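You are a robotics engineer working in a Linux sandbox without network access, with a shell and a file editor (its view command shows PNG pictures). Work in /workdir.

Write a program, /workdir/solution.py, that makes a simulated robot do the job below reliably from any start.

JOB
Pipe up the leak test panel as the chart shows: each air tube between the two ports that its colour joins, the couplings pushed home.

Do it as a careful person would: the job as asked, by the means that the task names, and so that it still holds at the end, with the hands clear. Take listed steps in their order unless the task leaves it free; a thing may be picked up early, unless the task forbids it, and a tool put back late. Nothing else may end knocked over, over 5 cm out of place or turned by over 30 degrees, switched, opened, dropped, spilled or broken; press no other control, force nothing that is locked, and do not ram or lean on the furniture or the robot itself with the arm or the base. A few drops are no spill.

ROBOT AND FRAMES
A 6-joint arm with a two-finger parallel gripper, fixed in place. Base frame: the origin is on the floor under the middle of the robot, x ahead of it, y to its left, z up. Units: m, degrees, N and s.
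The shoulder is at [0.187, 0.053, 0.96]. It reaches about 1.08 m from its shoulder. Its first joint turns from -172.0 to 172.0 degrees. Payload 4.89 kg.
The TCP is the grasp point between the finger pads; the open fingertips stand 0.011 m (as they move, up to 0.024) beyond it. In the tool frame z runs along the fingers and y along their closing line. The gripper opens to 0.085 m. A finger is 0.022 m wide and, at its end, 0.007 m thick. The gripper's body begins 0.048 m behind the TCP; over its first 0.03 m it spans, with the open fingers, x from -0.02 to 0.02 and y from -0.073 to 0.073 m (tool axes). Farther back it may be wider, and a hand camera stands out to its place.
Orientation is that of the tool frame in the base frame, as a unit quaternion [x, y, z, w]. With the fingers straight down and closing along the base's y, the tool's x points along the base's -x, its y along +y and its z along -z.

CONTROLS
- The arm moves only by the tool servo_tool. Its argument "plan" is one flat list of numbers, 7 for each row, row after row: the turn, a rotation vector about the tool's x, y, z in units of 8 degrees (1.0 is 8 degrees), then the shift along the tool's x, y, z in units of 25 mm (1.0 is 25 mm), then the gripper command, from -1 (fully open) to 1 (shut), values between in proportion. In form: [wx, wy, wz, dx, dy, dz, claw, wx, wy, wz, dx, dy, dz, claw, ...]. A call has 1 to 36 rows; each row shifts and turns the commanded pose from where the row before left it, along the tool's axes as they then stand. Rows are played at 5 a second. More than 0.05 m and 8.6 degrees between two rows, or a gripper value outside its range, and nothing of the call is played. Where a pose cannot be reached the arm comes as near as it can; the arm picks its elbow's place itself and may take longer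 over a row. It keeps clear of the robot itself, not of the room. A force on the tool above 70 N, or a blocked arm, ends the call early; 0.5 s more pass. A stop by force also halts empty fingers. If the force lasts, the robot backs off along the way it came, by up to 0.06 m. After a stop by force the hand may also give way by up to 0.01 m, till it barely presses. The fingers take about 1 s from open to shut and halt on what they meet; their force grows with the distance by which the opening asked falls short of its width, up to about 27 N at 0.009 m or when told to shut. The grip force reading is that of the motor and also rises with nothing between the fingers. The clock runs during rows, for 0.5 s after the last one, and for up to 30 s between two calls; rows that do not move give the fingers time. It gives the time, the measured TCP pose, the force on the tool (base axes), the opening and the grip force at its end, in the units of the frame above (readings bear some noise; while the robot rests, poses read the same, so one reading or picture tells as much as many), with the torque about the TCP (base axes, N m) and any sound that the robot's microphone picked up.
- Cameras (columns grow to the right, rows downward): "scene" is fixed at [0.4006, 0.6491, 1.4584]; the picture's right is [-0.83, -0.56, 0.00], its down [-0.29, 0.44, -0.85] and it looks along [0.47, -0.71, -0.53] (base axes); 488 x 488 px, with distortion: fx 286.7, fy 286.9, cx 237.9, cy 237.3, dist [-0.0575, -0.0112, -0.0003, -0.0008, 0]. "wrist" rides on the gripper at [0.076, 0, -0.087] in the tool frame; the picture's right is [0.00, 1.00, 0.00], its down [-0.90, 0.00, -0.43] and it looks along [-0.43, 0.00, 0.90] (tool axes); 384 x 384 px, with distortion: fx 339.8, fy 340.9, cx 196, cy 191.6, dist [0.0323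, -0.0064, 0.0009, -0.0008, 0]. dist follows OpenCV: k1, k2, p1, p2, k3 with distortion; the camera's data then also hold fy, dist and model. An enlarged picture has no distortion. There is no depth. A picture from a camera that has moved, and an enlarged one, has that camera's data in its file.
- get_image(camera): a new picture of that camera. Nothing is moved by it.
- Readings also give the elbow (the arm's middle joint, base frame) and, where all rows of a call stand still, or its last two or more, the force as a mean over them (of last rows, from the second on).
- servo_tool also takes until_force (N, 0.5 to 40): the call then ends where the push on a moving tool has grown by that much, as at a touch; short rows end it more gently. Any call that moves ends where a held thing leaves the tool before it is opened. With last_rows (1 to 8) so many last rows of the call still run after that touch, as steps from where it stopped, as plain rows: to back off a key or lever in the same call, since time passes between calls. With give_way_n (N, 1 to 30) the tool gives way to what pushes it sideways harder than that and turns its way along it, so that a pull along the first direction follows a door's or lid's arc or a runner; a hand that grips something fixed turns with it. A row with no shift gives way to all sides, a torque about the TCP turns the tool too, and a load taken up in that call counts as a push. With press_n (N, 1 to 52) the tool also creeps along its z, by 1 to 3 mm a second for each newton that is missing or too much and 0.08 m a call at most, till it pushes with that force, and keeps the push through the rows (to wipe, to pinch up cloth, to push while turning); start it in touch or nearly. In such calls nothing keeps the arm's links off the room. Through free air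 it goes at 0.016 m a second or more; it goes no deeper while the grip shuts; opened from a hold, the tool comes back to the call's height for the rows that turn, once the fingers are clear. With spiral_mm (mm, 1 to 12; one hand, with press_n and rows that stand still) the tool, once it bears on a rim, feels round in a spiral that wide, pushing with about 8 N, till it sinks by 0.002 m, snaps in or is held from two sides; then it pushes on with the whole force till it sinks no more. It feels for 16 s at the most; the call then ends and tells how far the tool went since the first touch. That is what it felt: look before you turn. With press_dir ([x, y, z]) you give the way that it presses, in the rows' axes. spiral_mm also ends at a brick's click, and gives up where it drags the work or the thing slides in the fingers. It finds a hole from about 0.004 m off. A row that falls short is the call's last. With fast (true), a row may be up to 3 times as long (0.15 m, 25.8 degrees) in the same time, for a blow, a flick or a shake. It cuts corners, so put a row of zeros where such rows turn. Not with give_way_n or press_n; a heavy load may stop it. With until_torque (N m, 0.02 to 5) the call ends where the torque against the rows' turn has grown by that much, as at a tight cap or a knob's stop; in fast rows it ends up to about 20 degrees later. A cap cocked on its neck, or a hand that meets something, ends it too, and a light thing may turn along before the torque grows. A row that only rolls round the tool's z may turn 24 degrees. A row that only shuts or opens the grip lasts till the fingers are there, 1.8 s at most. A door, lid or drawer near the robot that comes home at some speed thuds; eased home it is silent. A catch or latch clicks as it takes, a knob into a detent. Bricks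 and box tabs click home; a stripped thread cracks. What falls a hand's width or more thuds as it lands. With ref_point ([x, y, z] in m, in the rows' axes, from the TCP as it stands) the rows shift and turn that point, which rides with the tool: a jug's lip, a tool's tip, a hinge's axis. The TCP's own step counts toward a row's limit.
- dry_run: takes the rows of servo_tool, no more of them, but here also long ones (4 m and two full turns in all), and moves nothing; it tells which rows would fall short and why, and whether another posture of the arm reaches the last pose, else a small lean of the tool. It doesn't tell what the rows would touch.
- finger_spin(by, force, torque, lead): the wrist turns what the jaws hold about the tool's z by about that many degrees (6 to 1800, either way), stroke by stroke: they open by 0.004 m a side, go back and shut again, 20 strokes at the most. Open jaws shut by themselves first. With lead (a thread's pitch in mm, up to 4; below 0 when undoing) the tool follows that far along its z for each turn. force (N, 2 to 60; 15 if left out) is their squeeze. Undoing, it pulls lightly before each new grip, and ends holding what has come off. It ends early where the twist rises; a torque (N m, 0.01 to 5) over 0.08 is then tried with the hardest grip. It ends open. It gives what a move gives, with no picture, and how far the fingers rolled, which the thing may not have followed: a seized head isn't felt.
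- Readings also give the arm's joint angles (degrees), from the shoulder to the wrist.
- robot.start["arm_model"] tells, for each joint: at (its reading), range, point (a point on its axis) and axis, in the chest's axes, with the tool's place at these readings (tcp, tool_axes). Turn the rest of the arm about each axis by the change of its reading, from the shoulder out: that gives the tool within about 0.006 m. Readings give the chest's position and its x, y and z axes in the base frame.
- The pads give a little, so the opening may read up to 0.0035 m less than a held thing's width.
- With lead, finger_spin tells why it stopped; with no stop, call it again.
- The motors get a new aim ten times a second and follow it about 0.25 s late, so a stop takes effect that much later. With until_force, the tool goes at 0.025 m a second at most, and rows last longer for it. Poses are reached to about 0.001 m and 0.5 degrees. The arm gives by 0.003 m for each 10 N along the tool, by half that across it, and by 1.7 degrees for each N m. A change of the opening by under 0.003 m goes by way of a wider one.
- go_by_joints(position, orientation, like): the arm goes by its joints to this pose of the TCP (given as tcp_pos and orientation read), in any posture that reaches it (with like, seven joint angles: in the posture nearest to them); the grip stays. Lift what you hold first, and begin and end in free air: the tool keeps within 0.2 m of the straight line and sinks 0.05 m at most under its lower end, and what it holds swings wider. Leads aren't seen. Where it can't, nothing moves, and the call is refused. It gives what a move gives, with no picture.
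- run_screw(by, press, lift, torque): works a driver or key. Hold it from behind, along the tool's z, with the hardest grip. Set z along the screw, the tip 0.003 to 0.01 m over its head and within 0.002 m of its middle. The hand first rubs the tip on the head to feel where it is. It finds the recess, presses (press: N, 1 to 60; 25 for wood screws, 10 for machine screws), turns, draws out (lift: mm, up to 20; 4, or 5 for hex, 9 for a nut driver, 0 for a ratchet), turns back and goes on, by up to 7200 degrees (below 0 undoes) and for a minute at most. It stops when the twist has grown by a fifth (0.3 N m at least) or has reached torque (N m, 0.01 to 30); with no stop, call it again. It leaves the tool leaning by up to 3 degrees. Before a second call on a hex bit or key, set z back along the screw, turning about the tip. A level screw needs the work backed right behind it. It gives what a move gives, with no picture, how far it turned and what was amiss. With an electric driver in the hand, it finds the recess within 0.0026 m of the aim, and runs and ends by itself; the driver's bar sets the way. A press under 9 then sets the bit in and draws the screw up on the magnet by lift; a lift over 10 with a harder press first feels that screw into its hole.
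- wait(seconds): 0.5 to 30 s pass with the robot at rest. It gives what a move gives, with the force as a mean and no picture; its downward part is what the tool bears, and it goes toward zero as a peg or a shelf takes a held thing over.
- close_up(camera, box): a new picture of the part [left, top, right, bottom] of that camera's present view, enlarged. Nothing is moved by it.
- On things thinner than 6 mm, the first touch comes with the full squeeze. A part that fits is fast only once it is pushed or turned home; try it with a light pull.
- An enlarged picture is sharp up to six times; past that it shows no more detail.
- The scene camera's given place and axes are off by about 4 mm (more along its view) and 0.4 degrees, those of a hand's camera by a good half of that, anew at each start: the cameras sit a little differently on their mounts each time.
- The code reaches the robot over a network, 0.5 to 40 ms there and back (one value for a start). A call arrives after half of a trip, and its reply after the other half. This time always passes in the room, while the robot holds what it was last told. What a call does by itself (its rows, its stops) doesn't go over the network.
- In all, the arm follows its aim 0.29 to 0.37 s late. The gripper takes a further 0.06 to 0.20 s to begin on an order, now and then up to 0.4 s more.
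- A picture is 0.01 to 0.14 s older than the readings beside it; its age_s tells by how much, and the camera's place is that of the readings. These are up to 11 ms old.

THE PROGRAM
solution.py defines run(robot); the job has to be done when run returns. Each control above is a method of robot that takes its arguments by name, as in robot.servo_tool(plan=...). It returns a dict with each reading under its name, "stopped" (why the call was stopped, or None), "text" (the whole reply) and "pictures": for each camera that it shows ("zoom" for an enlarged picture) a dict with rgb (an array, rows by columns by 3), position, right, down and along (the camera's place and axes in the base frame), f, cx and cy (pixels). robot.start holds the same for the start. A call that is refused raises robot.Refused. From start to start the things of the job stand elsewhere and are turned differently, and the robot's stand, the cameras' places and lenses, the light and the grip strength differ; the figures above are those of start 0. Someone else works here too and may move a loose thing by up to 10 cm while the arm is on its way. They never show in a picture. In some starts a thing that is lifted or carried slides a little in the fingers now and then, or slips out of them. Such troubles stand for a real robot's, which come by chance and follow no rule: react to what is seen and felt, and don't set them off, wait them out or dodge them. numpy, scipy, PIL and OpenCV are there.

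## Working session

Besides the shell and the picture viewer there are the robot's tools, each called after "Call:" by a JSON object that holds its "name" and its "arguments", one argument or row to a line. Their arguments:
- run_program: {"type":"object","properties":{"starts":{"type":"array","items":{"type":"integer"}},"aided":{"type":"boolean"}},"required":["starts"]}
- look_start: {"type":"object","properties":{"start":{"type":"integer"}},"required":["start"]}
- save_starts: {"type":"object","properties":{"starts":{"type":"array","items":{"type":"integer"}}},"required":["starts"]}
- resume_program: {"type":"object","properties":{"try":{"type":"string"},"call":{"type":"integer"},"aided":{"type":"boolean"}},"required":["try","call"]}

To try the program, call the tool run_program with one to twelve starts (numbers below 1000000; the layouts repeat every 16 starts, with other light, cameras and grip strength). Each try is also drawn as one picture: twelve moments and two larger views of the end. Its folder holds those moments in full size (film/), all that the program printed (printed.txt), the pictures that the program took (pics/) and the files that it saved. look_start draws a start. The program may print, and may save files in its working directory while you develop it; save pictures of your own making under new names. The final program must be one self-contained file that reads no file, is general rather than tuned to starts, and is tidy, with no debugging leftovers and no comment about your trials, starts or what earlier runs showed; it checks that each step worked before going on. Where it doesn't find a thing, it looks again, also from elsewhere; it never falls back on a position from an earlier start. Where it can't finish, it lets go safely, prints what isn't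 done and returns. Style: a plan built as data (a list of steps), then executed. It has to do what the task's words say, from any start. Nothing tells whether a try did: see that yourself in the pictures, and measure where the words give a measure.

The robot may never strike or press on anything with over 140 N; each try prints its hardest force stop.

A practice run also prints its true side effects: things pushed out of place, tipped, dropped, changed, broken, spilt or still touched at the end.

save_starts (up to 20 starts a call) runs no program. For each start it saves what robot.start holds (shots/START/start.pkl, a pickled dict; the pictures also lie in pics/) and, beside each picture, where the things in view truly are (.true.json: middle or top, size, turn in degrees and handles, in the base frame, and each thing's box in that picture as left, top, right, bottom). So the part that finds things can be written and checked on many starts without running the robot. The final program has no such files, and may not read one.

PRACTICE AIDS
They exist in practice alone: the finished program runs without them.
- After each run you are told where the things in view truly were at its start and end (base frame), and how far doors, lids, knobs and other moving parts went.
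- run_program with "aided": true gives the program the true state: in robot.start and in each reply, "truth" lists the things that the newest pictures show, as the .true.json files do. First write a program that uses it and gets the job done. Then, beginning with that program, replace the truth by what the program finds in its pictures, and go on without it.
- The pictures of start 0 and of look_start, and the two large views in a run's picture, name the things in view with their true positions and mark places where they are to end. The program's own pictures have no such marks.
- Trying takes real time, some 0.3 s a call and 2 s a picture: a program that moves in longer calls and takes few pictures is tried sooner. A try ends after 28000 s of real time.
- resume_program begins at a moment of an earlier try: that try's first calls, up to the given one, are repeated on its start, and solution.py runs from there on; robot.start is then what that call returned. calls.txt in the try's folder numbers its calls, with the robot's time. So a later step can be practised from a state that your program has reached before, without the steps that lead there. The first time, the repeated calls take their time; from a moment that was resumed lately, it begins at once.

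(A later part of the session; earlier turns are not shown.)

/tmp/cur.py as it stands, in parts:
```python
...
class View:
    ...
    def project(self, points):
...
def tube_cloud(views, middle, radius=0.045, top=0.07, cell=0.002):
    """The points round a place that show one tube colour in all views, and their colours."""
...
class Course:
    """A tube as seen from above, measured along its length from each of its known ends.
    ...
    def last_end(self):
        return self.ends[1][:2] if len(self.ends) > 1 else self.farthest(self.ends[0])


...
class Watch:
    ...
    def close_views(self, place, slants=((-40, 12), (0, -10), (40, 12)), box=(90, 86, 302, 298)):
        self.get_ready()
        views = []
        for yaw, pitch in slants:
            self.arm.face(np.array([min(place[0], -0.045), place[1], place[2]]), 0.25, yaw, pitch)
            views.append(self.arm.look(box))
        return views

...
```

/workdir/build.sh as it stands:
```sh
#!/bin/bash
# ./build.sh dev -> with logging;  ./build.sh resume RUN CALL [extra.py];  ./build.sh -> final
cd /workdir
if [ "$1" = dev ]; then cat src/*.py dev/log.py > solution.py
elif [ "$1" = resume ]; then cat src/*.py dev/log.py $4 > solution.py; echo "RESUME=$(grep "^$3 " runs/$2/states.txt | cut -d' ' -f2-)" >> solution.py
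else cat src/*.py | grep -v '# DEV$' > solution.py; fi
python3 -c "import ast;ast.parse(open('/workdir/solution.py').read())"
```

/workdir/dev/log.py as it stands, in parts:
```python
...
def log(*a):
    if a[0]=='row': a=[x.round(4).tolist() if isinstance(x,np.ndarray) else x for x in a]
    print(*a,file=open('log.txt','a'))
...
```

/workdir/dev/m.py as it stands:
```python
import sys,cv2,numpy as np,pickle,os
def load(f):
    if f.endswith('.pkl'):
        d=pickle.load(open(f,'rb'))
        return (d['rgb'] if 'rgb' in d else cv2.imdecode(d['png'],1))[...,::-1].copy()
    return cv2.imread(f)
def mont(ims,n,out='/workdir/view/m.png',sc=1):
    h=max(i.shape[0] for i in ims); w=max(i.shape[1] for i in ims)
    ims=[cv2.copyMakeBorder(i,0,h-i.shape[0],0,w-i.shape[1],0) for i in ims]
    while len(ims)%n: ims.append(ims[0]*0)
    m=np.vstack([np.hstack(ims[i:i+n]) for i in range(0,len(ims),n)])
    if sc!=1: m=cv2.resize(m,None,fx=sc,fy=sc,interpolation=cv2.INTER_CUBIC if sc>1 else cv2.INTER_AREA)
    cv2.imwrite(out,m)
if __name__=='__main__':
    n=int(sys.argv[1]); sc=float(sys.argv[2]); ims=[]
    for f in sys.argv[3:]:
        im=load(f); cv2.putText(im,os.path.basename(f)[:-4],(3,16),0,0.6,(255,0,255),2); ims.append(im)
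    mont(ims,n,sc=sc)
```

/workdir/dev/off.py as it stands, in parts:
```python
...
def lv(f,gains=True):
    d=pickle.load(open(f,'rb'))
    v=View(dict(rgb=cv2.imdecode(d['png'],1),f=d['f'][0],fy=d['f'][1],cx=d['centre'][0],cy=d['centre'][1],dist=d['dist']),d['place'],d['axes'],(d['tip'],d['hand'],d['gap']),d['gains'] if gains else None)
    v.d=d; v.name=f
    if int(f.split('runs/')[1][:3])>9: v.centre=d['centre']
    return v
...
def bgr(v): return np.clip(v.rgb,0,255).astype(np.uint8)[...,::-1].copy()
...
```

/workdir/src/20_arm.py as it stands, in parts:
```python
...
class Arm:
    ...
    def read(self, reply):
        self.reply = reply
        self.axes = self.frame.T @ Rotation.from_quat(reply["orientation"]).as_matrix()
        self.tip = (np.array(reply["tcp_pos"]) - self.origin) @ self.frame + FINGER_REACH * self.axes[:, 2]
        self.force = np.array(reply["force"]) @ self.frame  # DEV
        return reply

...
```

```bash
    l=re.sub(r'hover ([0-9.]+) \[.*?\]',r'hov\1',l); l=re.sub(r'TRUE \[.*?\] \d+','',l)
    l=re.sub(r'^(enter|push|spiral) (\[.*?\]) \[.*?\]',r'\1\2',l); l=re.sub(r'^pull (\S+) \[.*?\]',r'pull\1',l)
    l=l.replace('array','').replace('seen ','at').replace('down ','dn').replace('gap 0.0','g')
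    l=re.sub(r'\[([-0-9., inf]*?)\]',lambda m:'<'+','.join(x if x=='inf' else str(round(float(x))) for x in m[1].replace(',',' ').split())+'>',l)
    return re.sub(r' +',' ',l.replace('False','F').replace('True','T').replace('(','').replace(')','')).strip()
for d in sorted(x for a in sys.argv[1:] for x in glob.glob('/workdir/runs/%s/log.txt'%a)):
    T=open(d).read().replace('np.float64','').replace('np.int64','')
    print('==',d.split('/')[3])
    ok=[]
    for blk in T.split('\nCP ')[1:]:
        L=[l for l in blk.split('\n') if not re.search('resync|it sank|!short|^plan',l)]
        s=' '.join(short(l)[:110] for l in L)
        w=s.split()
        if w[1]=='inspect' and 'press' not in s and len(re.findall('seated',s))==2: continue
        good=re.search(r'snap.* pull\S+ T|laid T',s) or (w[1]=='lay_out' and len(w)==4)
        if good and not full and 'spiral' not in s and '!' not in s and 'press' not in s:
            sl=re.search(r' sl(-?\d+) gap',s)
            if w[1]=='lay_out': ok.append('|'+w[2].upper()[:3]+(re.search(r' lay (<.*?> \d+)',s)[1].replace(' ','') if 'laid' in s else ''))
            else: ok.append(w[2][:3]+('' if not sl or sl[1]=='0' else '/sl'+sl[1]))
        else:
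            if ok: print('   ok',*ok); ok=[]
            print(s)
    if ok: print('   ok',*ok)
    S=[l.split() for l in T.replace('[',' ').split('\n') if l.startswith('seated')]
    if S: print('   seated n=%d min fit %s shape %s dx %s'%(len(S),min(float(s[3]) for s in S),min(float(s[4]) for s in S),min(float(s[5]) for s in S)))
EOF
./build.sh dev; python3 -m pyflakes solution.py 2>/dev/null | head; cd dev; cat > t_course.py <<'EOF'
from off import *
import time
cur.log=print
ims=[]
P={4:(.326,.162),6:(.286,.224),0:(.122,-.02),3:(.082,-.06),2:(.042,-.122),1:(-.162,-.326),5:(-.202,-.264)}
for s in (0,4,5,6,7,14):
    W=Watch(None); W.pictures=dict(enumerate(lv(f) for f in sorted(glob.glob('/workdir/runs/011_start%d/v*_overview.pkl'%s))[:11]))
    t=time.time(); cloud,col=W.cloud(); t=time.time()-t
    im=np.full((200,660,3),255,np.uint8); px=lambda p:(int((0.55-p[1])*600),int(-p[0]*600))
    for p,c in zip(cloud,col): cv2.circle(im,px(p),1,PAL[c].tolist(),-1)
    T=[Tube(c,list(P[c])) for c in range(7)]; o=[]
    for tb in T:
        E=W.loose(tb); own=col==tb.colour
        for n,r in ((2,7),(0,3)):
            C=Course(cloud[own],[e.middle for e in E][:n],0.187); cv2.circle(im,px(C.grip_place),r,(255,0,255),1)
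            if n==2: o.append('%s%s t%d'%(tb.name[:3],(C.lengths_to(C.grip_place)*1000).round(),np.sum(clearance(cloud[own,:2],cloud[~own])<0.008)))
    print(s,round(t,1),*o,[x.name[:3] for x in tube_order(T,cloud,col)]); ims.append(im)
mont(ims,2)
EOF
python3 t_course.py
```

```text
0 1.4 red[165.  inf] t0 ora[181. 187.] t0 yel[182. 182.] t65 gre[135.  inf] t231 blu[187. 185.] t0 pur[188.  inf] t37 bla[185. 187.] t40 ['ora', 'blu', 'pur', 'bla', 'gre', 'yel', 'red']
4 1.2 red[174. 187.] t0 ora[179. 185.] t0 yel[178. 187.] t16 gre[ inf 186.] t0 blu[187. 184.] t0 pur[185. 180.] t0 bla[184. 185.] t18 ['bla', 'gre', 'yel', 'red', 'blu', 'pur', 'ora']
5 1.4 red[108.  74.] t144 ora[188.  inf] t11 yel[185. 181.] t0 gre[45. inf] t25 blu[186. 186.] t33 pur[141. 105.] t181 bla[140.  inf] t0 ['bla', 'gre', 'yel', 'red', 'blu', 'pur', 'ora']
6 1.2 red[ inf 124.] t0 ora[184. 181.] t2 yel[182. 183.] t5 gre[179. 189.] t19 blu[186. 185.] t0 pur[inf 94.] t0 bla[ inf 188.] t3 ['bla', 'gre', 'yel', 'red', 'blu', 'pur', 'ora']
7 1.3 red[99. inf] t49 ora[183. 185.] t0 yel[ inf 186.] t14 gre[185. 183.] t13 blu[188.  inf] t47 pur[ inf 142.] t33 bla[73. inf] t1 ['bla', 'gre', 'yel', 'red', 'blu', 'pur', 'ora']
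14 1.3 red[180. 185.] t1 ora[ inf 117.] t41 yel[185. 177.] t284 gre[188. 186.] t0 blu[183. 186.] t0 pur[ inf 127.] t8 bla[124. 104.] t307 ['bla', 'gre', 'yel', 'red', 'pur', 'ora', 'blu']
```

View /workdir/view/m.png

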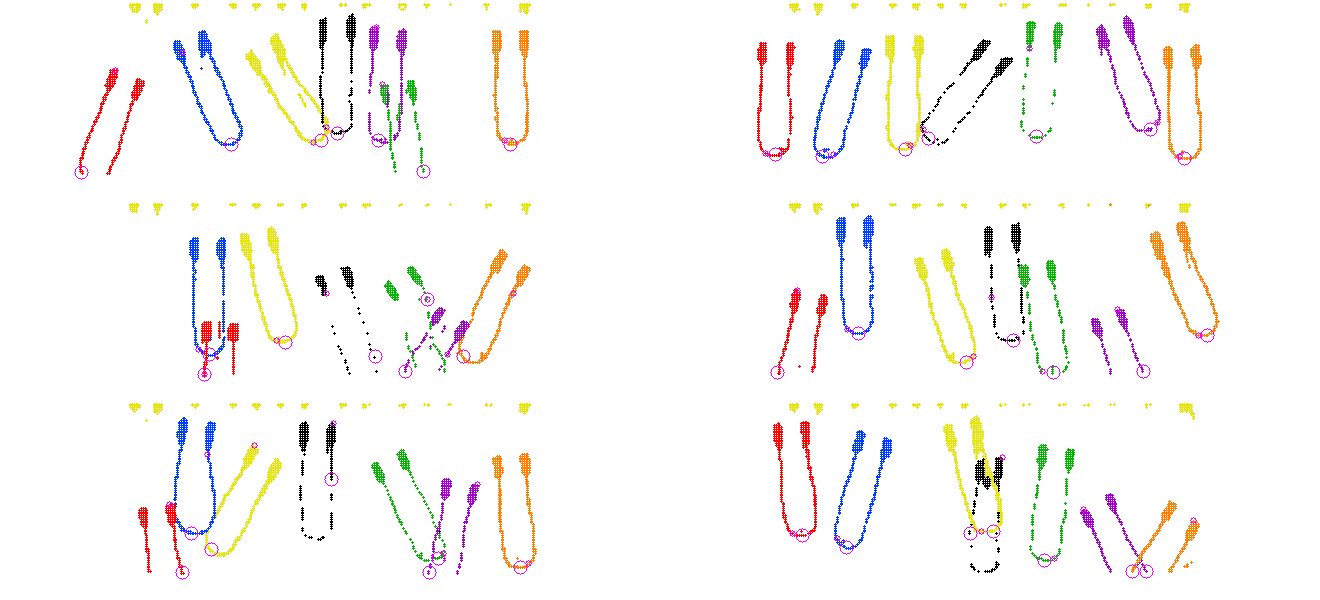

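```bash
cd /workdir; cat > dev/ed.py <<'EOF'
import glob
def sub(f,a,b):
    f=glob.glob('/workdir/src/%s*'%f)[0] if '/' not in f else f
    s=open(f).read(); assert s.count(a)==1,(f,a,s.count(a)); open(f,'w').write(s.replace(a,b))
EOF
cd dev; python3 - <<'EOF'
from ed import sub
sub('50','np.arange(cell, top, cell)), -1)\n    points = points[points[..., 0] < -0.004]','np.arange(0.001, top, cell)), -1)\n    points = points[points[..., 0] < np.where(points[..., 2] > 0.026, -0.02, -0.004)]')
sub('50','''        self.points = np.unique(np.round(points[:, :2] / 0.003), axis=0) * 0.003
        self.tree = cKDTree(self.points)
        self.links = self.tree.sparse_distance_matrix(self.tree, 0.02, output_type="coo_matrix").tocsr()
''','''        self.points = np.unique(np.round(points / 0.003), axis=0) * 0.003
        self.tree = cKDTree(self.points)
        gaps = self.tree.sparse_distance_matrix(self.tree, 0.03, output_type="coo_matrix").tocsr()
        self.links = gaps.multiply(gaps.astype(bool) - (gaps > 0.008)).maximum(minimum_spanning_tree(gaps))
''')
sub('50','"""A tube as seen from above, measured','"""The points of a tube, measured')
sub('50','''query(place[:2])
        return distance + dijkstra(self.links, indices=nearest)''','''query(place)
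        return distance + dijkstra(self.links, directed=False, indices=nearest)''')
sub('50','self.lengths[:, self.tree.query(place[:2])[1]]','self.lengths[:, self.tree.query(place)[1]]')
sub('50','self.misfits[self.tree.query(place[:2])[1]]','self.misfits[self.tree.query(place)[1]]')
sub('50','np.array([*self.points[np.argmin(self.misfits)], 0.005])','self.points[np.argmin(self.misfits)]')
sub('50','self.ends[1][:2] if','self.ends[1] if')
sub('00','import dijkstra','import dijkstra, minimum_spanning_tree')
sub('70','least=0.04) - course.last_end','least=0.04) - course.last_end[:2]')
sub('70','''        place = Course(points, ends, grip_at).grip_place
        cloud, colours = tube_cloud(self.watch.close_views(place, box=(26, 22, 366, 362)), place, radius=0.11)
        own = cloud[colours == tube.colour]
        course = Course(np.vstack([own, points]), ends, grip_at)
''','''        course = Course(points, ends, grip_at)
        for _ in range(3):
            place = course.grip_place
            cloud, colours = tube_cloud(self.watch.close_views(place, box=(46, 42, 346, 342)), place, radius=0.1)
            own = cloud[colours == tube.colour]
            points = np.vstack([points, own])
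            course = Course(points, ends, grip_at)
            if np.linalg.norm(course.grip_place - place) < 0.055:
                break
''')
EOF
python3 t_course.py
```

```text
0 1.5 red[175.  inf] t0 ora[187. 188.] t0 yel[188. 187.] t75 gre[141.  inf] t244 blu[191. 192.] t0 pur[187. 190.] t46 bla[193. 188.] t44 ['ora', 'blu', 'pur', 'bla', 'gre', 'yel', 'red']
4 1.4 red[186. 188.] t0 ora[187. 187.] t0 yel[187. 188.] t23 gre[ inf 187.] t0 blu[188. 196.] t0 pur[188. 189.] t0 bla[193. 189.] t20 ['pur', 'ora', 'bla', 'gre', 'yel', 'red', 'blu']
5 1.5 red[83. inf] t139 ora[189. 187.] t19 yel[188. 190.] t0 gre[179.  inf] t40 blu[188. 195.] t38 pur[ inf 106.] t211 bla[73. inf] t0 ['bla', 'gre', 'pur', 'yel', 'red', 'ora', 'blu']
6 1.3 red[ inf 133.] t0 ora[187. 188.] t0 yel[189. 189.] t0 gre[ inf 178.] t30 blu[188. 192.] t0 pur[ inf 104.] t0 bla[ inf 187.] t7 ['pur', 'ora', 'bla', 'gre', 'yel', 'red', 'blu']
7 1.5 red[103.  inf] t48 ora[187. 190.] t0 yel[187. 187.] t24 gre[188. 194.] t24 blu[190. 192.] t65 pur[ inf 145.] t39 bla[187. 193.] t3 ['bla', 'gre', 'yel', 'red', 'blu', 'pur', 'ora']
14 1.4 red[188. 186.] t0 ora[ inf 138.] t47 yel[189. 187.] t291 gre[187. 194.] t0 blu[193. 189.] t0 pur[ inf 143.] t9 bla[181. 240.] t337 ['blu', 'pur', 'bla', 'gre', 'yel', 'red', 'ora']
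```

View /workdir/view/m.png

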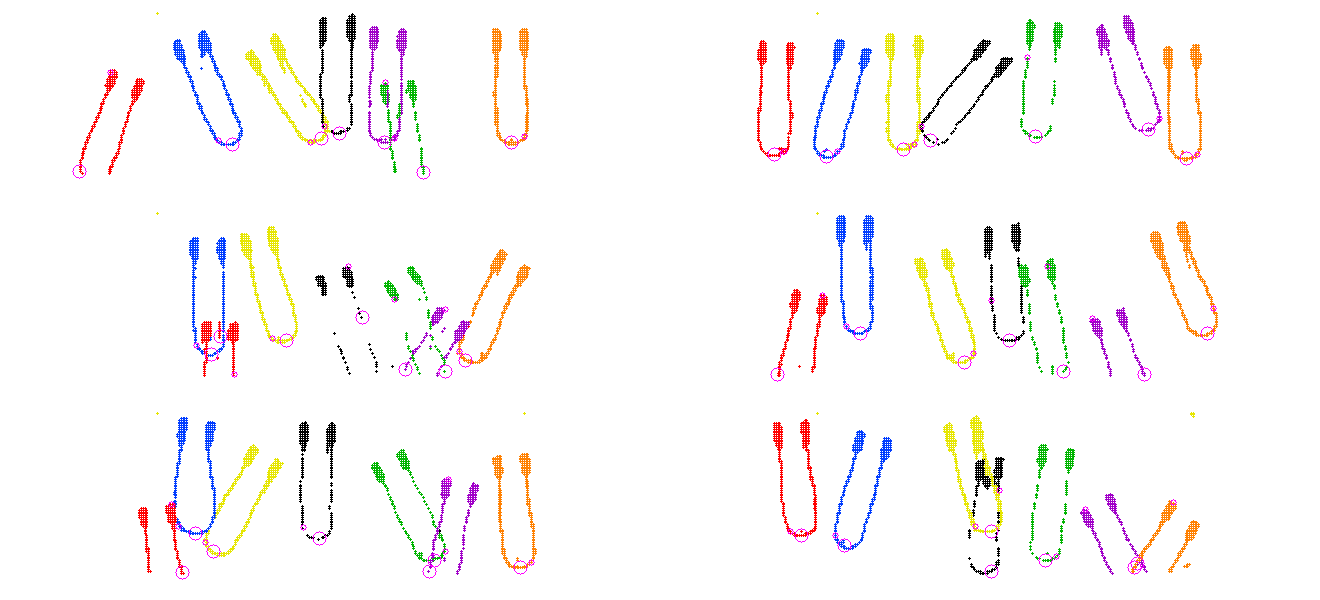

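```bash
cd /workdir/dev; python3 - <<'EOF'
from ed import sub
sub('70','points = np.vstack([points, own])','points = np.vstack([points[np.linalg.norm((points - place)[:, :2], axis=1) > 0.06], own])')
sub('66','0.2, cell=0.003)','0.2, top=0.053, cell=0.003)')
EOF
cd ..; ./build.sh dev
```

```text
(no output)
```

Call:
{"name": "run_program", "arguments": {
  "starts": [0,5,7,14],
  "aided": true
}}

```text
start 0: the program ran to its end; ended at 1647 s after 1106 calls; force stops 0; side effects: none; picture: runs/013_start0/film.png
truly, at the start (base frame, m): blue air tube middle [0.606, 0.112, 0.743]; blue coupling middle [0.694, 0.173, 0.747], turned -68.0 degrees; blue coupling middle [0.711, 0.13, 0.747], turned -68.0 degrees; black air tube middle [0.627, -0.091, 0.744]; red air tube middle [0.542, 0.295, 0.743]; red coupling middle [0.647, 0.282, 0.747], turned -110.0 degrees; red coupling middle [0.632, 0.239, 0.747], turned -110.0 degrees; green air tube middle [0.524, -0.207, 0.745]; green coupling middle [0.625, -0.171, 0.747], turned -80.0 degrees; green coupling middle [0.63, -0.217, 0.747], turned -83.0 degrees; yellow air tube middle [0.603, -0.025, 0.745]; yellow coupling middle [0.678, 0.05, 0.747], turned -57.0 degrees; yellow coupling middle [0.703, 0.009, 0.747], turned -61.0 degrees; orange air tube middle [0.608, -0.382, 0.743]; orange coupling middle [0.712, -0.358, 0.747], turned -90.0 degrees; orange coupling middle [0.712, -0.404, 0.747], turned -90.0 degrees
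truly, at the end (base frame, m): blue air tube middle [0.671, 0.165, 0.765]; blue coupling middle [0.765, 0.246, 0.786], turned -90.0 degrees; blue coupling middle [0.765, 0.082, 0.786], turned -90.0 degrees; black air tube middle [0.664, 0.18, 0.765]; black coupling middle [0.765, 0.206, 0.786], turned -90.0 degrees; black coupling middle [0.765, 0.144, 0.785], turned -89.0 degrees; red air tube middle [0.668, -0.026, 0.769]; red coupling middle [0.765, 0.042, 0.786], turned -90.0 degrees; red coupling middle [0.765, -0.1, 0.786], turned -89.0 degrees; green air tube middle [0.669, -0.07, 0.763]; green coupling middle [0.765, 0.002, 0.786], turned -90.0 degrees; green coupling middle [0.765, -0.14, 0.786], turned -90.0 degrees; yellow air tube middle [0.671, -0.121, 0.771]; yellow coupling middle [0.765, -0.202, 0.786], turned 90.0 degrees; yellow coupling middle [0.766, -0.038, 0.786], turned 90.0 degrees; orange air tube middle [0.671, -0.325, 0.764]
All couplings are home.

start 5: the program ran to its end; ended at 3052 s after 2154 calls; force stops 0; side effects: none; picture: runs/013_start5/film.png
truly, at the start (base frame, m): blue air tube middle [0.594, 0.172, 0.743]; blue coupling middle [0.698, 0.196, 0.747], turned -89.0 degrees; blue coupling middle [0.698, 0.15, 0.747], turned -89.0 degrees; black air tube middle [0.546, -0.067, 0.743]; black coupling middle [0.639, -0.014, 0.747], turned -73.0 degrees; black coupling middle [0.653, -0.058, 0.747], turned -73.0 degrees; red air tube middle [0.458, 0.155, 0.743]; red coupling middle [0.562, 0.176, 0.747], turned -91.0 degrees; red coupling middle [0.561, 0.13, 0.747], turned -91.0 degrees; green air tube middle [0.546, -0.184, 0.747]; green coupling middle [0.629, -0.13, 0.747], turned -57.0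 degrees; green coupling middle [0.655, -0.168, 0.747], turned -57.0 degrees; yellow air tube middle [0.61, 0.063, 0.743]; yellow coupling middle [0.705, 0.111, 0.747], turned -76.0 degrees; yellow coupling middle [0.716, 0.066, 0.747], turned -76.0 degrees; orange air tube middle [0.574, -0.289, 0.743]
truly, at the end (base frame, m): blue air tube middle [0.671, 0.215, 0.766]; blue coupling middle [0.765, 0.296, 0.786], turned -90.0 degrees; blue coupling middle [0.765, 0.132, 0.787], turned -91.0 degrees; black air tube middle [0.711, 0.174, 0.767]; black coupling middle [0.766, 0.256, 0.786], turned -90.0 degrees; black coupling middle [0.765, 0.193, 0.786], turned -89.0 degrees; red air tube middle [0.669, 0.024, 0.764]; red coupling middle [0.765, 0.092, 0.786], turned -90.0 degrees; red coupling middle [0.765, -0.05, 0.786], turned -90.0 degrees; green air tube middle [0.678, -0.007, 0.765]; green coupling middle [0.765, 0.052, 0.786], turned -89.0 degrees; green coupling middle [0.765, -0.09, 0.786], turned -91.0 degrees; yellow air tube middle [0.672, -0.056, 0.767]; yellow coupling middle [0.765, 0.012, 0.785], turned -90.0 degrees; yellow coupling middle [0.765, -0.152, 0.786], turned -90.0 degrees; orange air tube middle [0.671, -0.279, 0.767]
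All couplings are home.

start 7: the program ran to its end; ended at 1950 s after 1280 calls; force stops 0; side effects: none; picture: runs/013_start7/film.png
truly, at the start (base frame, m): blue air tube middle [0.674, 0.246, 0.744]; blue coupling middle [0.779, 0.266, 0.747], turned -95.0 degrees; blue coupling middle [0.775, 0.22, 0.747], turned -95.0 degrees; black air tube middle [0.668, 0.043, 0.743]; black coupling middle [0.773, 0.064, 0.747], turned -91.0 degrees; black coupling middle [0.772, 0.018, 0.747], turned -91.0 degrees; red air tube middle [0.534, 0.294, 0.743]; red coupling middle [0.634, 0.331, 0.747], turned -83.0 degrees; red coupling middle [0.64, 0.285, 0.747], turned -83.0 degrees; green air tube middle [0.626, -0.124, 0.743]; green coupling middle [0.711, -0.058, 0.747], turned -65.0 degrees; green coupling middle [0.729, -0.101, 0.747], turned -65.0 degrees; yellow air tube middle [0.634, 0.18, 0.743]; yellow coupling middle [0.736, 0.15, 0.747], turned -119.0 degrees; yellow coupling middle [0.714, 0.11, 0.747], turned -119.0 degrees; orange air tube middle [0.618, -0.291, 0.743]
truly, at the end (base frame, m): blue air tube middle [0.72, 0.26, 0.766]; blue coupling middle [0.815, 0.346, 0.786], turned -91.0 degrees; blue coupling middle [0.815, 0.182, 0.785], turned -90.0 degrees; black air tube middle [0.714, 0.274, 0.766]; black coupling middle [0.815, 0.306, 0.786], turned -89.0 degrees; black coupling middle [0.815, 0.244, 0.786], turned -90.0 degrees; red air tube middle [0.718, 0.072, 0.768]; red coupling middle [0.815, 0.142, 0.786], turned -90.0 degrees; red coupling middle [0.815, 0.0, 0.786], turned -90.0 degrees; green air tube middle [0.718, 0.038, 0.764]; green coupling middle [0.815, 0.102, 0.786], turned -90.0 degrees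; green coupling middle [0.815, -0.039, 0.786], turned -91.0 degrees; yellow air tube middle [0.721, -0.021, 0.766]; yellow coupling middle [0.815, 0.062, 0.786], turned -90.0 degrees; yellow coupling middle [0.815, -0.102, 0.786], turned -90.0 degrees; orange air tube middle [0.72, -0.224, 0.767]
All couplings are home.

start 14: the program ran to its end; ended at 2175 s after 1501 calls; force stops 0; side effects: none; picture: runs/013_start14/film.png
truly, at the start (base frame, m): blue air tube middle [0.754, 0.092, 0.743]; blue coupling middle [0.861, 0.086, 0.747], turned -105.0 degrees; blue coupling middle [0.848, 0.042, 0.747], turned -105.0 degrees; black air tube middle [0.711, -0.122, 0.743]; black coupling middle [0.812, -0.114, 0.747], turned -98.0 degrees; black coupling middle [0.817, -0.146, 0.747], turned -94.0 degrees; red air tube middle [0.769, 0.189, 0.743]; red coupling middle [0.87, 0.223, 0.747], turned -84.0 degrees; red coupling middle [0.875, 0.177, 0.747], turned -84.0 degrees; green air tube middle [0.731, -0.228, 0.743]; green coupling middle [0.837, -0.218, 0.747], turned -97.0 degrees; green coupling middle [0.832, -0.264, 0.747], turned -97.0 degrees; yellow air tube middle [0.775, -0.112, 0.746]; yellow coupling middle [0.869, -0.062, 0.747], turned -77.0 degrees; yellow coupling middle [0.881, -0.107, 0.747], turned -74.0 degrees; orange air tube middle [0.639, -0.397, 0.744]
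truly, at the end (base frame, m): blue air tube middle [0.821, 0.115, 0.764]; blue coupling middle [0.915, 0.196, 0.786], turned -90.0 degrees; blue coupling middle [0.915, 0.032, 0.785], turned -90.0 degrees; black air tube middle [0.816, 0.117, 0.765]; black coupling middle [0.915, 0.156, 0.786], turned -90.0 degrees; black coupling middle [0.916, 0.094, 0.786], turned -90.0 degrees; red air tube middle [0.819, -0.084, 0.764]; red coupling middle [0.915, -0.009, 0.786], turned -89.0 degrees; red coupling middle [0.915, -0.15, 0.786], turned -90.0 degrees; green air tube middle [0.818, -0.121, 0.765]; green coupling middle [0.915, -0.048, 0.785], turned -91.0 degrees; green coupling middle [0.915, -0.19, 0.786], turned -90.0 degrees; yellow air tube middle [0.821, -0.169, 0.763]; yellow coupling middle [0.915, -0.088, 0.786], turned -90.0 degrees; yellow coupling middle [0.915, -0.252, 0.786], turned -90.0 degrees; orange air tube middle [0.82, -0.373, 0.772]
All couplings are home.
```

```bash
cd /workdir; python3 dev/s.py '013_*' | cut -c1-210; cd dev; cat > ends.py <<'EOF'
import sys,glob,cv2,os
from m import mont
ims=[]
for d in sorted(x for a in sys.argv[1:] for x in glob.glob('/workdir/runs/%s/film'%a)):
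    print(sorted(os.listdir(d))[-3:]); break
EOF
python3 ends.py '013_*'
```

```text
== 013_start0
   ok |ORA ora ora |BLU blu blu |PUR<-115,-218,15>209 pur pur/sl-12 |BLA<-100,255,0>208 bla
507 plug_end black v118 port 0.224 at<-125,209,7> -32 -2 Gc23.4 p20 off0 sl-12 gap26/26 take <-180,264,3> <-185,268,1>, 3.8, <292,87> hov0.72 dn<0,0,0> F g033 shift 240 <-151,295,29> F
   ok bla/sl-12 |GRE<-100,-19,-15>197 gre gre |YEL<-115,-40,0>205 yel yel |RED<-145,111,-15>196 red red
   seated n=14 min fit 0.72 shape 0.74 dx -0.7
== 013_start14
   ok |BLU blu blu |BLA<-100,240,0>212 bla
277 plug_end black v70 port 0.224 at<-125,210,7> -38 -4 Gc24.5 p20 off-2 sl47 gap3/26 take <-168,255,0> <-192,310,1>, 10.7, <260,125> hov0.73 dn<0,0,0> F g028 shift 220 <-218,276,30> F
   ok bla/sl24 |YEL yel yel |RED<-130,81,0>198 red red |GRE<-115,11,0>203 gre
809 plug_end green v191 port 0.082 at<-141,76,7> 14 -1 Gc8.2 p20 off-2 sl47 gap3/26 hov0.93 dn<0,0,0> F slide <2,0,0> T g001
855 plug_end green v201 port 0.082 at<-152,84,7> 83 -2 Gc9.1 p20 off-2 sl47 gap3/20 hov0.9 dn<0,1,1> F slide <0,0,-1> F g072
899 plug_end green v210 port 0.082 at<-151,58,7> 75 -1 Gc9.7 p20 off-2 sl62 gap3/20 hov1.0 dn<0,1,1> F slide <0,1,-1> F g
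942 plug_end green v219 port 0.082 at<-148,48,7> 65 -3 Gc14.3 p20 off-2 sl62 gap3/26 hov1.0 dn<0,0,0> F slide <0,0,1> F g002
987 plug_end green v228 port 0.082 at<-137,15,8> 45 -3 Gc10.8 p20 off-2 sl47 gap3/26 hov0.93 dn<0,0,0> F slide <0,0,1> F g003
   ok gre/sl47 |PUR<-115,-233,60>237 pur
1198 plug_end purple v271 port -0.264 at<-72,-336,7> -15 -1 Gc0.0 p20 off0 sl0 gap26/26 hov0.92 dn<0,0,0> F g139 hold 0.46 <0,1,0> -1.4 enter<-7,-1,1> T spiral<-1,0,-4> None push<-5,0,-3> None T pull-0.2 T
1249 plug_end purple v282 seated purple 1 0.93 0.89 <-7,1,0> press 6.7 Gc0.8 p20 off0 sl0 gap26/26 dn<0,-1,0> F g139 push<-1,0,0> snap T pull-0.0 T
   ok |ORA<-115,-199,15>199 ora
1396 plug_end orange v313 port -0.326 at<-108,-261,7> -31 -1 Gc6.0 p20 off0 sl-22 gap20/20 hov0.92 dn<1,0,0> F slide <0,0,0> F g136 hold 0.43 <10,0,0> 0.7 enter<-8,-1,-1> T spiral<-1,1,1> None push<2,-1,2> snap
1448 inspect orange v323 seated orange 1 0.91 0.88 <0,0,0> seated orange 1 0.0 0.5 <0,0,0> seated orange 3 0.91 0.89 <0,1,0>
   seated n=16 min fit 0.0 shape 0.5 dx -6.7
== 013_start5
   ok |BLA<-115,300,0>207 bla
187 plug_end black v51 port 0.224 at<-149,236,7> -8 -1 Gc14.2 p20 off0 sl-22 gap26/26 hov0.88 dn<0,0,2> T slide <0,0,2> T g
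   ok bla |GRE<-115,11,0>212
319 plug_end green v79 port -0.06 at<-114,-3,7> 19 -1 Gc0.0 p20 off0 sl0 gap26/26 hov0.92 dn<-1,-1,0> F g14 hold 0.4 <0,0,0> -1.7 enter<-6,0,1> T spiral<2,-1,-1> None push<0,-1,0> snap T pull-0.0 T
   ok gre/sl-12 |YEL<-130,-70,0>206
474 plug_end yellow v111 port -0.122 at<-156,-136,7> -11 -1 Gc0.0 p20 off0 sl0 gap26/26 hov0.92 dn<-1,0,0> F g142 !heard 516 thud lift stopped <0,-1,0> !stop 517 stopped in row 3: the held thing left the tool; 
   ok yel yel/sl-12 |RED<-130,81,0>196 red
735 plug_end red v167 port -0.02 at<-148,21,7> -60 -2 Gc11.9 p20 off-2 sl62 gap3/26 hov1.0 dn<0,0,0> F slide <13,-20,0> T g071
775 plug_end red v176 port -0.02 at<-144,28,8> -67 -2 Gc15.6 p20 off-11 sl62 gap3/26 hov0.92 dn<0,2,0> F slide <13,-30,1> T g144 hold 0.39 <-1,0,-1> -12.3 park <-120,-39> 0
822 plug_end red v186 port -0.02 at<-141,-25,7> -58 -2 Gc10.8 p-20 off8 sl0 gap20/20 RELOC hov0.81 dn<0,0,0> F g136 park <-140,51> 110.0
863 plug_end red v195 port -0.02 at<-134,19,7> -58 -2 Gc13.3 p20 off-2 sl47 gap3/26 hov0.88 dn<0,-1,0> F slide <4,-5,1> T g14 lift stopped <4,-2,-1>
907 plug_end red v204 !heard 908 pop port -0.02 at<-128,19,7> -55 -1 Gc16.5 p20 off-2 sl62 gap3/26 hov0.92 dn<1,0,0> F slide <4,-3,0> T g14 hold 0.51 <-2,1,0> -1.5 park <-130,-29> 0
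   ok red |BLU blu/sl34
1067 plug_end blue v239 port 0.326 at<-158,327,7> 19 -1 Gc0.0 p20 off0 sl0 gap26/26 hov0.92 dn<0,0,0> F g139 hold 0.62 <-3,1,0> -4.2 enter<-4,0,0> T spiral<0,-1,1> None push<-3,0,2> snap T pull-0.2 T
1119 plug_end blue v249 port 0.162 at<-101,236,7> -26 -1 Gc5.9 p20 off0 sl12 gap26/26 hov0.93 dn<0,0,1> F slide <0,0,0> F g138 hold 0.38 <2,1,0> 1.1 enter<-1,0,-1> F push<-1,0,-1> None T pull-0.4 T
   ok |PUR<-100,-203,0>196 pur pur/sl12 |ORA<-100,-274,0>199 ora ora/sl47
1492 inspect yellow v328 seated yellow 1 0.26 0.47 <0,0,0> seated yellow 3 0.29 0.47 <0,0,0> seated yellow 1 0.93 0.89 <-2,0,0> press 2.5 Gc4.1 p20 off0 sl0 gap20/20 dn<0,0,-1> F g137 push<0,0,0> None T pull0.0
1530 inspect yellow v336 seated yellow 1 0.93 0.88 <0,0,0>
1546 inspect blue v341 seated blue 1 0.9 0.81 <-1,0,0> press 1.3 Gc1.6 p20 off0 sl0 gap26/26 dn<0,-1,-1> F g136 push<-1,0,0> None T pull-0.1 T seated blue 1 0.91 0.82 <-4,0,0> press 4.0 Gc0.0 p20 off0 sl0 gap26
1593 inspect blue v349 seated blue 1 0.88 0.81 <-1,0,0>
1633 plug_end yellow v362 port 0.042 at<-121,74,7> 58 -2 Gc20.3 p20 off-2 sl62 gap3/20 take <-168,12,6> <-182,-1,1>, 4.6, <280,98> hov0.94 dn<0,0,0> F g022 shift 240 <-152,-35,29> F
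   ok yel/sl12
1727 plug_end blue v381 take <-102,183,30> <-99,183,20>, 0.0, <290> hov0.96 dn<0,0,0> F g019 shift 240 <-102,185,33> T
1836 plug_end blue v412 take <-99,198,9> <-94,185,19>, 1.0, <296> hov0.94 dn<1,0,0> F g025 shift 240 <-96,189,31> T
1945 plug_end blue v444 take <-99,189,24> <-98,188,19>, 1.0, <296> hov0.95 dn<0,0,0> F g025 shift 240 <-102,189,26> T
   ok blu/sl-22
   seated n=31 min fit 0.26 shape 0.47 dx -4.0
== 013_start7
   ok |BLA<-115,270,0>198 bla bla/sl-22 |GRE<-115,11,0>223 gre gre |YEL<-115,-40,0>196 yel yel |RED<-130,81,0>196 red
635 plug_end red v144 port -0.02 at<-151,16,8> -63 -2 Gc10.5 p20 off0 sl12 gap20/20 hov0.92 dn<0,0,0> F slide <0,1,1> F g14 hold 0.75 <-6,0,0> -2.2 park <-90,-9> 0
685 plug_end red v154 port -0.02 at<-103,-23,10> -38 -13 Gc19.2 p20 off0 sl0 gap26/26 take <-159,30,15> <-145,15,6>, 2.4, <inf,60> hov0.74 dn<0,1,0> F g028 shift 240 <-182,142,29> F
   ok red |BLU<-130,214,0>198 blu
893 plug_end blue v198 port 0.326 at<-144,278,7> 43 -2 Gc4.0 p20 off0 sl0 gap26/26 hov0.81 dn<-1,0,0> F g141 lift stopped <0,0,1>
   ok blu/sl47 |PUR pur pur |ORA<-115,-274,0>197 ora ora/sl-12
   seated n=14 min fit 0.75 shape 0.78 dx -1.2
['09_1133s.png', '10_1402s.png', '11_1647s.png']
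```

```bash
cd /workdir/dev; cat > top.py <<'EOF'
# top.py RUN:cp1,cp2@y ...  -> orthophoto at the overview that follows these checkpoints (call numbers; 'a-b' ranges), centred on y
from off import *
import re
def top(run,upto,yc,half,label,sc=1100):
    F=[f for f in sorted(glob.glob('/workdir/runs/%s/v*_overview.pkl'%run)) if int(os.path.basename(f)[1:4])<=upto]
    last={}
    for f in F[::-1]:
        d=pickle.load(open(f,'rb'))
        if d['place'][0]>-0.33 or d['axes'][0,2]>0.45:
            if d['axes'][0,2]>0.15: last.setdefault(round(d['place'][1]*10),f)
        if len(last)==11: break
    y,x=np.meshgrid(np.arange(yc+half,yc-half,-1/sc),np.arange(0.01,-0.27,-1/sc))
    P=np.dstack([x,y,np.interp(x,(-0.13,-0.03),(0.005,0.046))])
    out=np.zeros((*x.shape,3),np.uint8)
    if half<0.2: last={0:last[round(yc*10)]}
    for i,f in last.items():
        v=lv(f); m=np.abs(y-0.1*i)<=(0.0505 if half>0.2 else 9)
        out[m]=cv2.remap(bgr(v),v.project(P).astype(np.float32),None,cv2.INTER_LINEAR)[m]
    cv2.putText(out,'%s %s'%(run[9:],label),(4,out.shape[0]-6),0,0.5,(255,0,255),1)
    return out
ims=[]
for a in sys.argv[1:]:
    run,r=a.split(':'); r,*y=r.split('@')
    C=[(int(m[1]),m[2],int(m[3])) for m in re.finditer(r'^CP (\d+) (.*) v(\d+)$',open('/workdir/runs/%s/log.txt'%run).read(),re.M)]+[(10**6,'',999)]
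    for p in r.split(','):
        lo,hi=(int(q) for q in (p.split('-')*2)[:2])
        ims+=[top(run,C[i+1][2],float(y[0]) if y else 0,0.16 if y else 0.43,'%d %s'%c[:2]) for i,c in enumerate(C) if lo<=c[0]<=hi]
mont(ims,4 if y else 2)
EOF
python3 top.py 013_start14:700-855@0 013_start5:660-775@0 013_start0:440-570@0.23 013_start5:1119-1170,1727@0.23 013_start7:570-640@0
```

```text
(no output)
```

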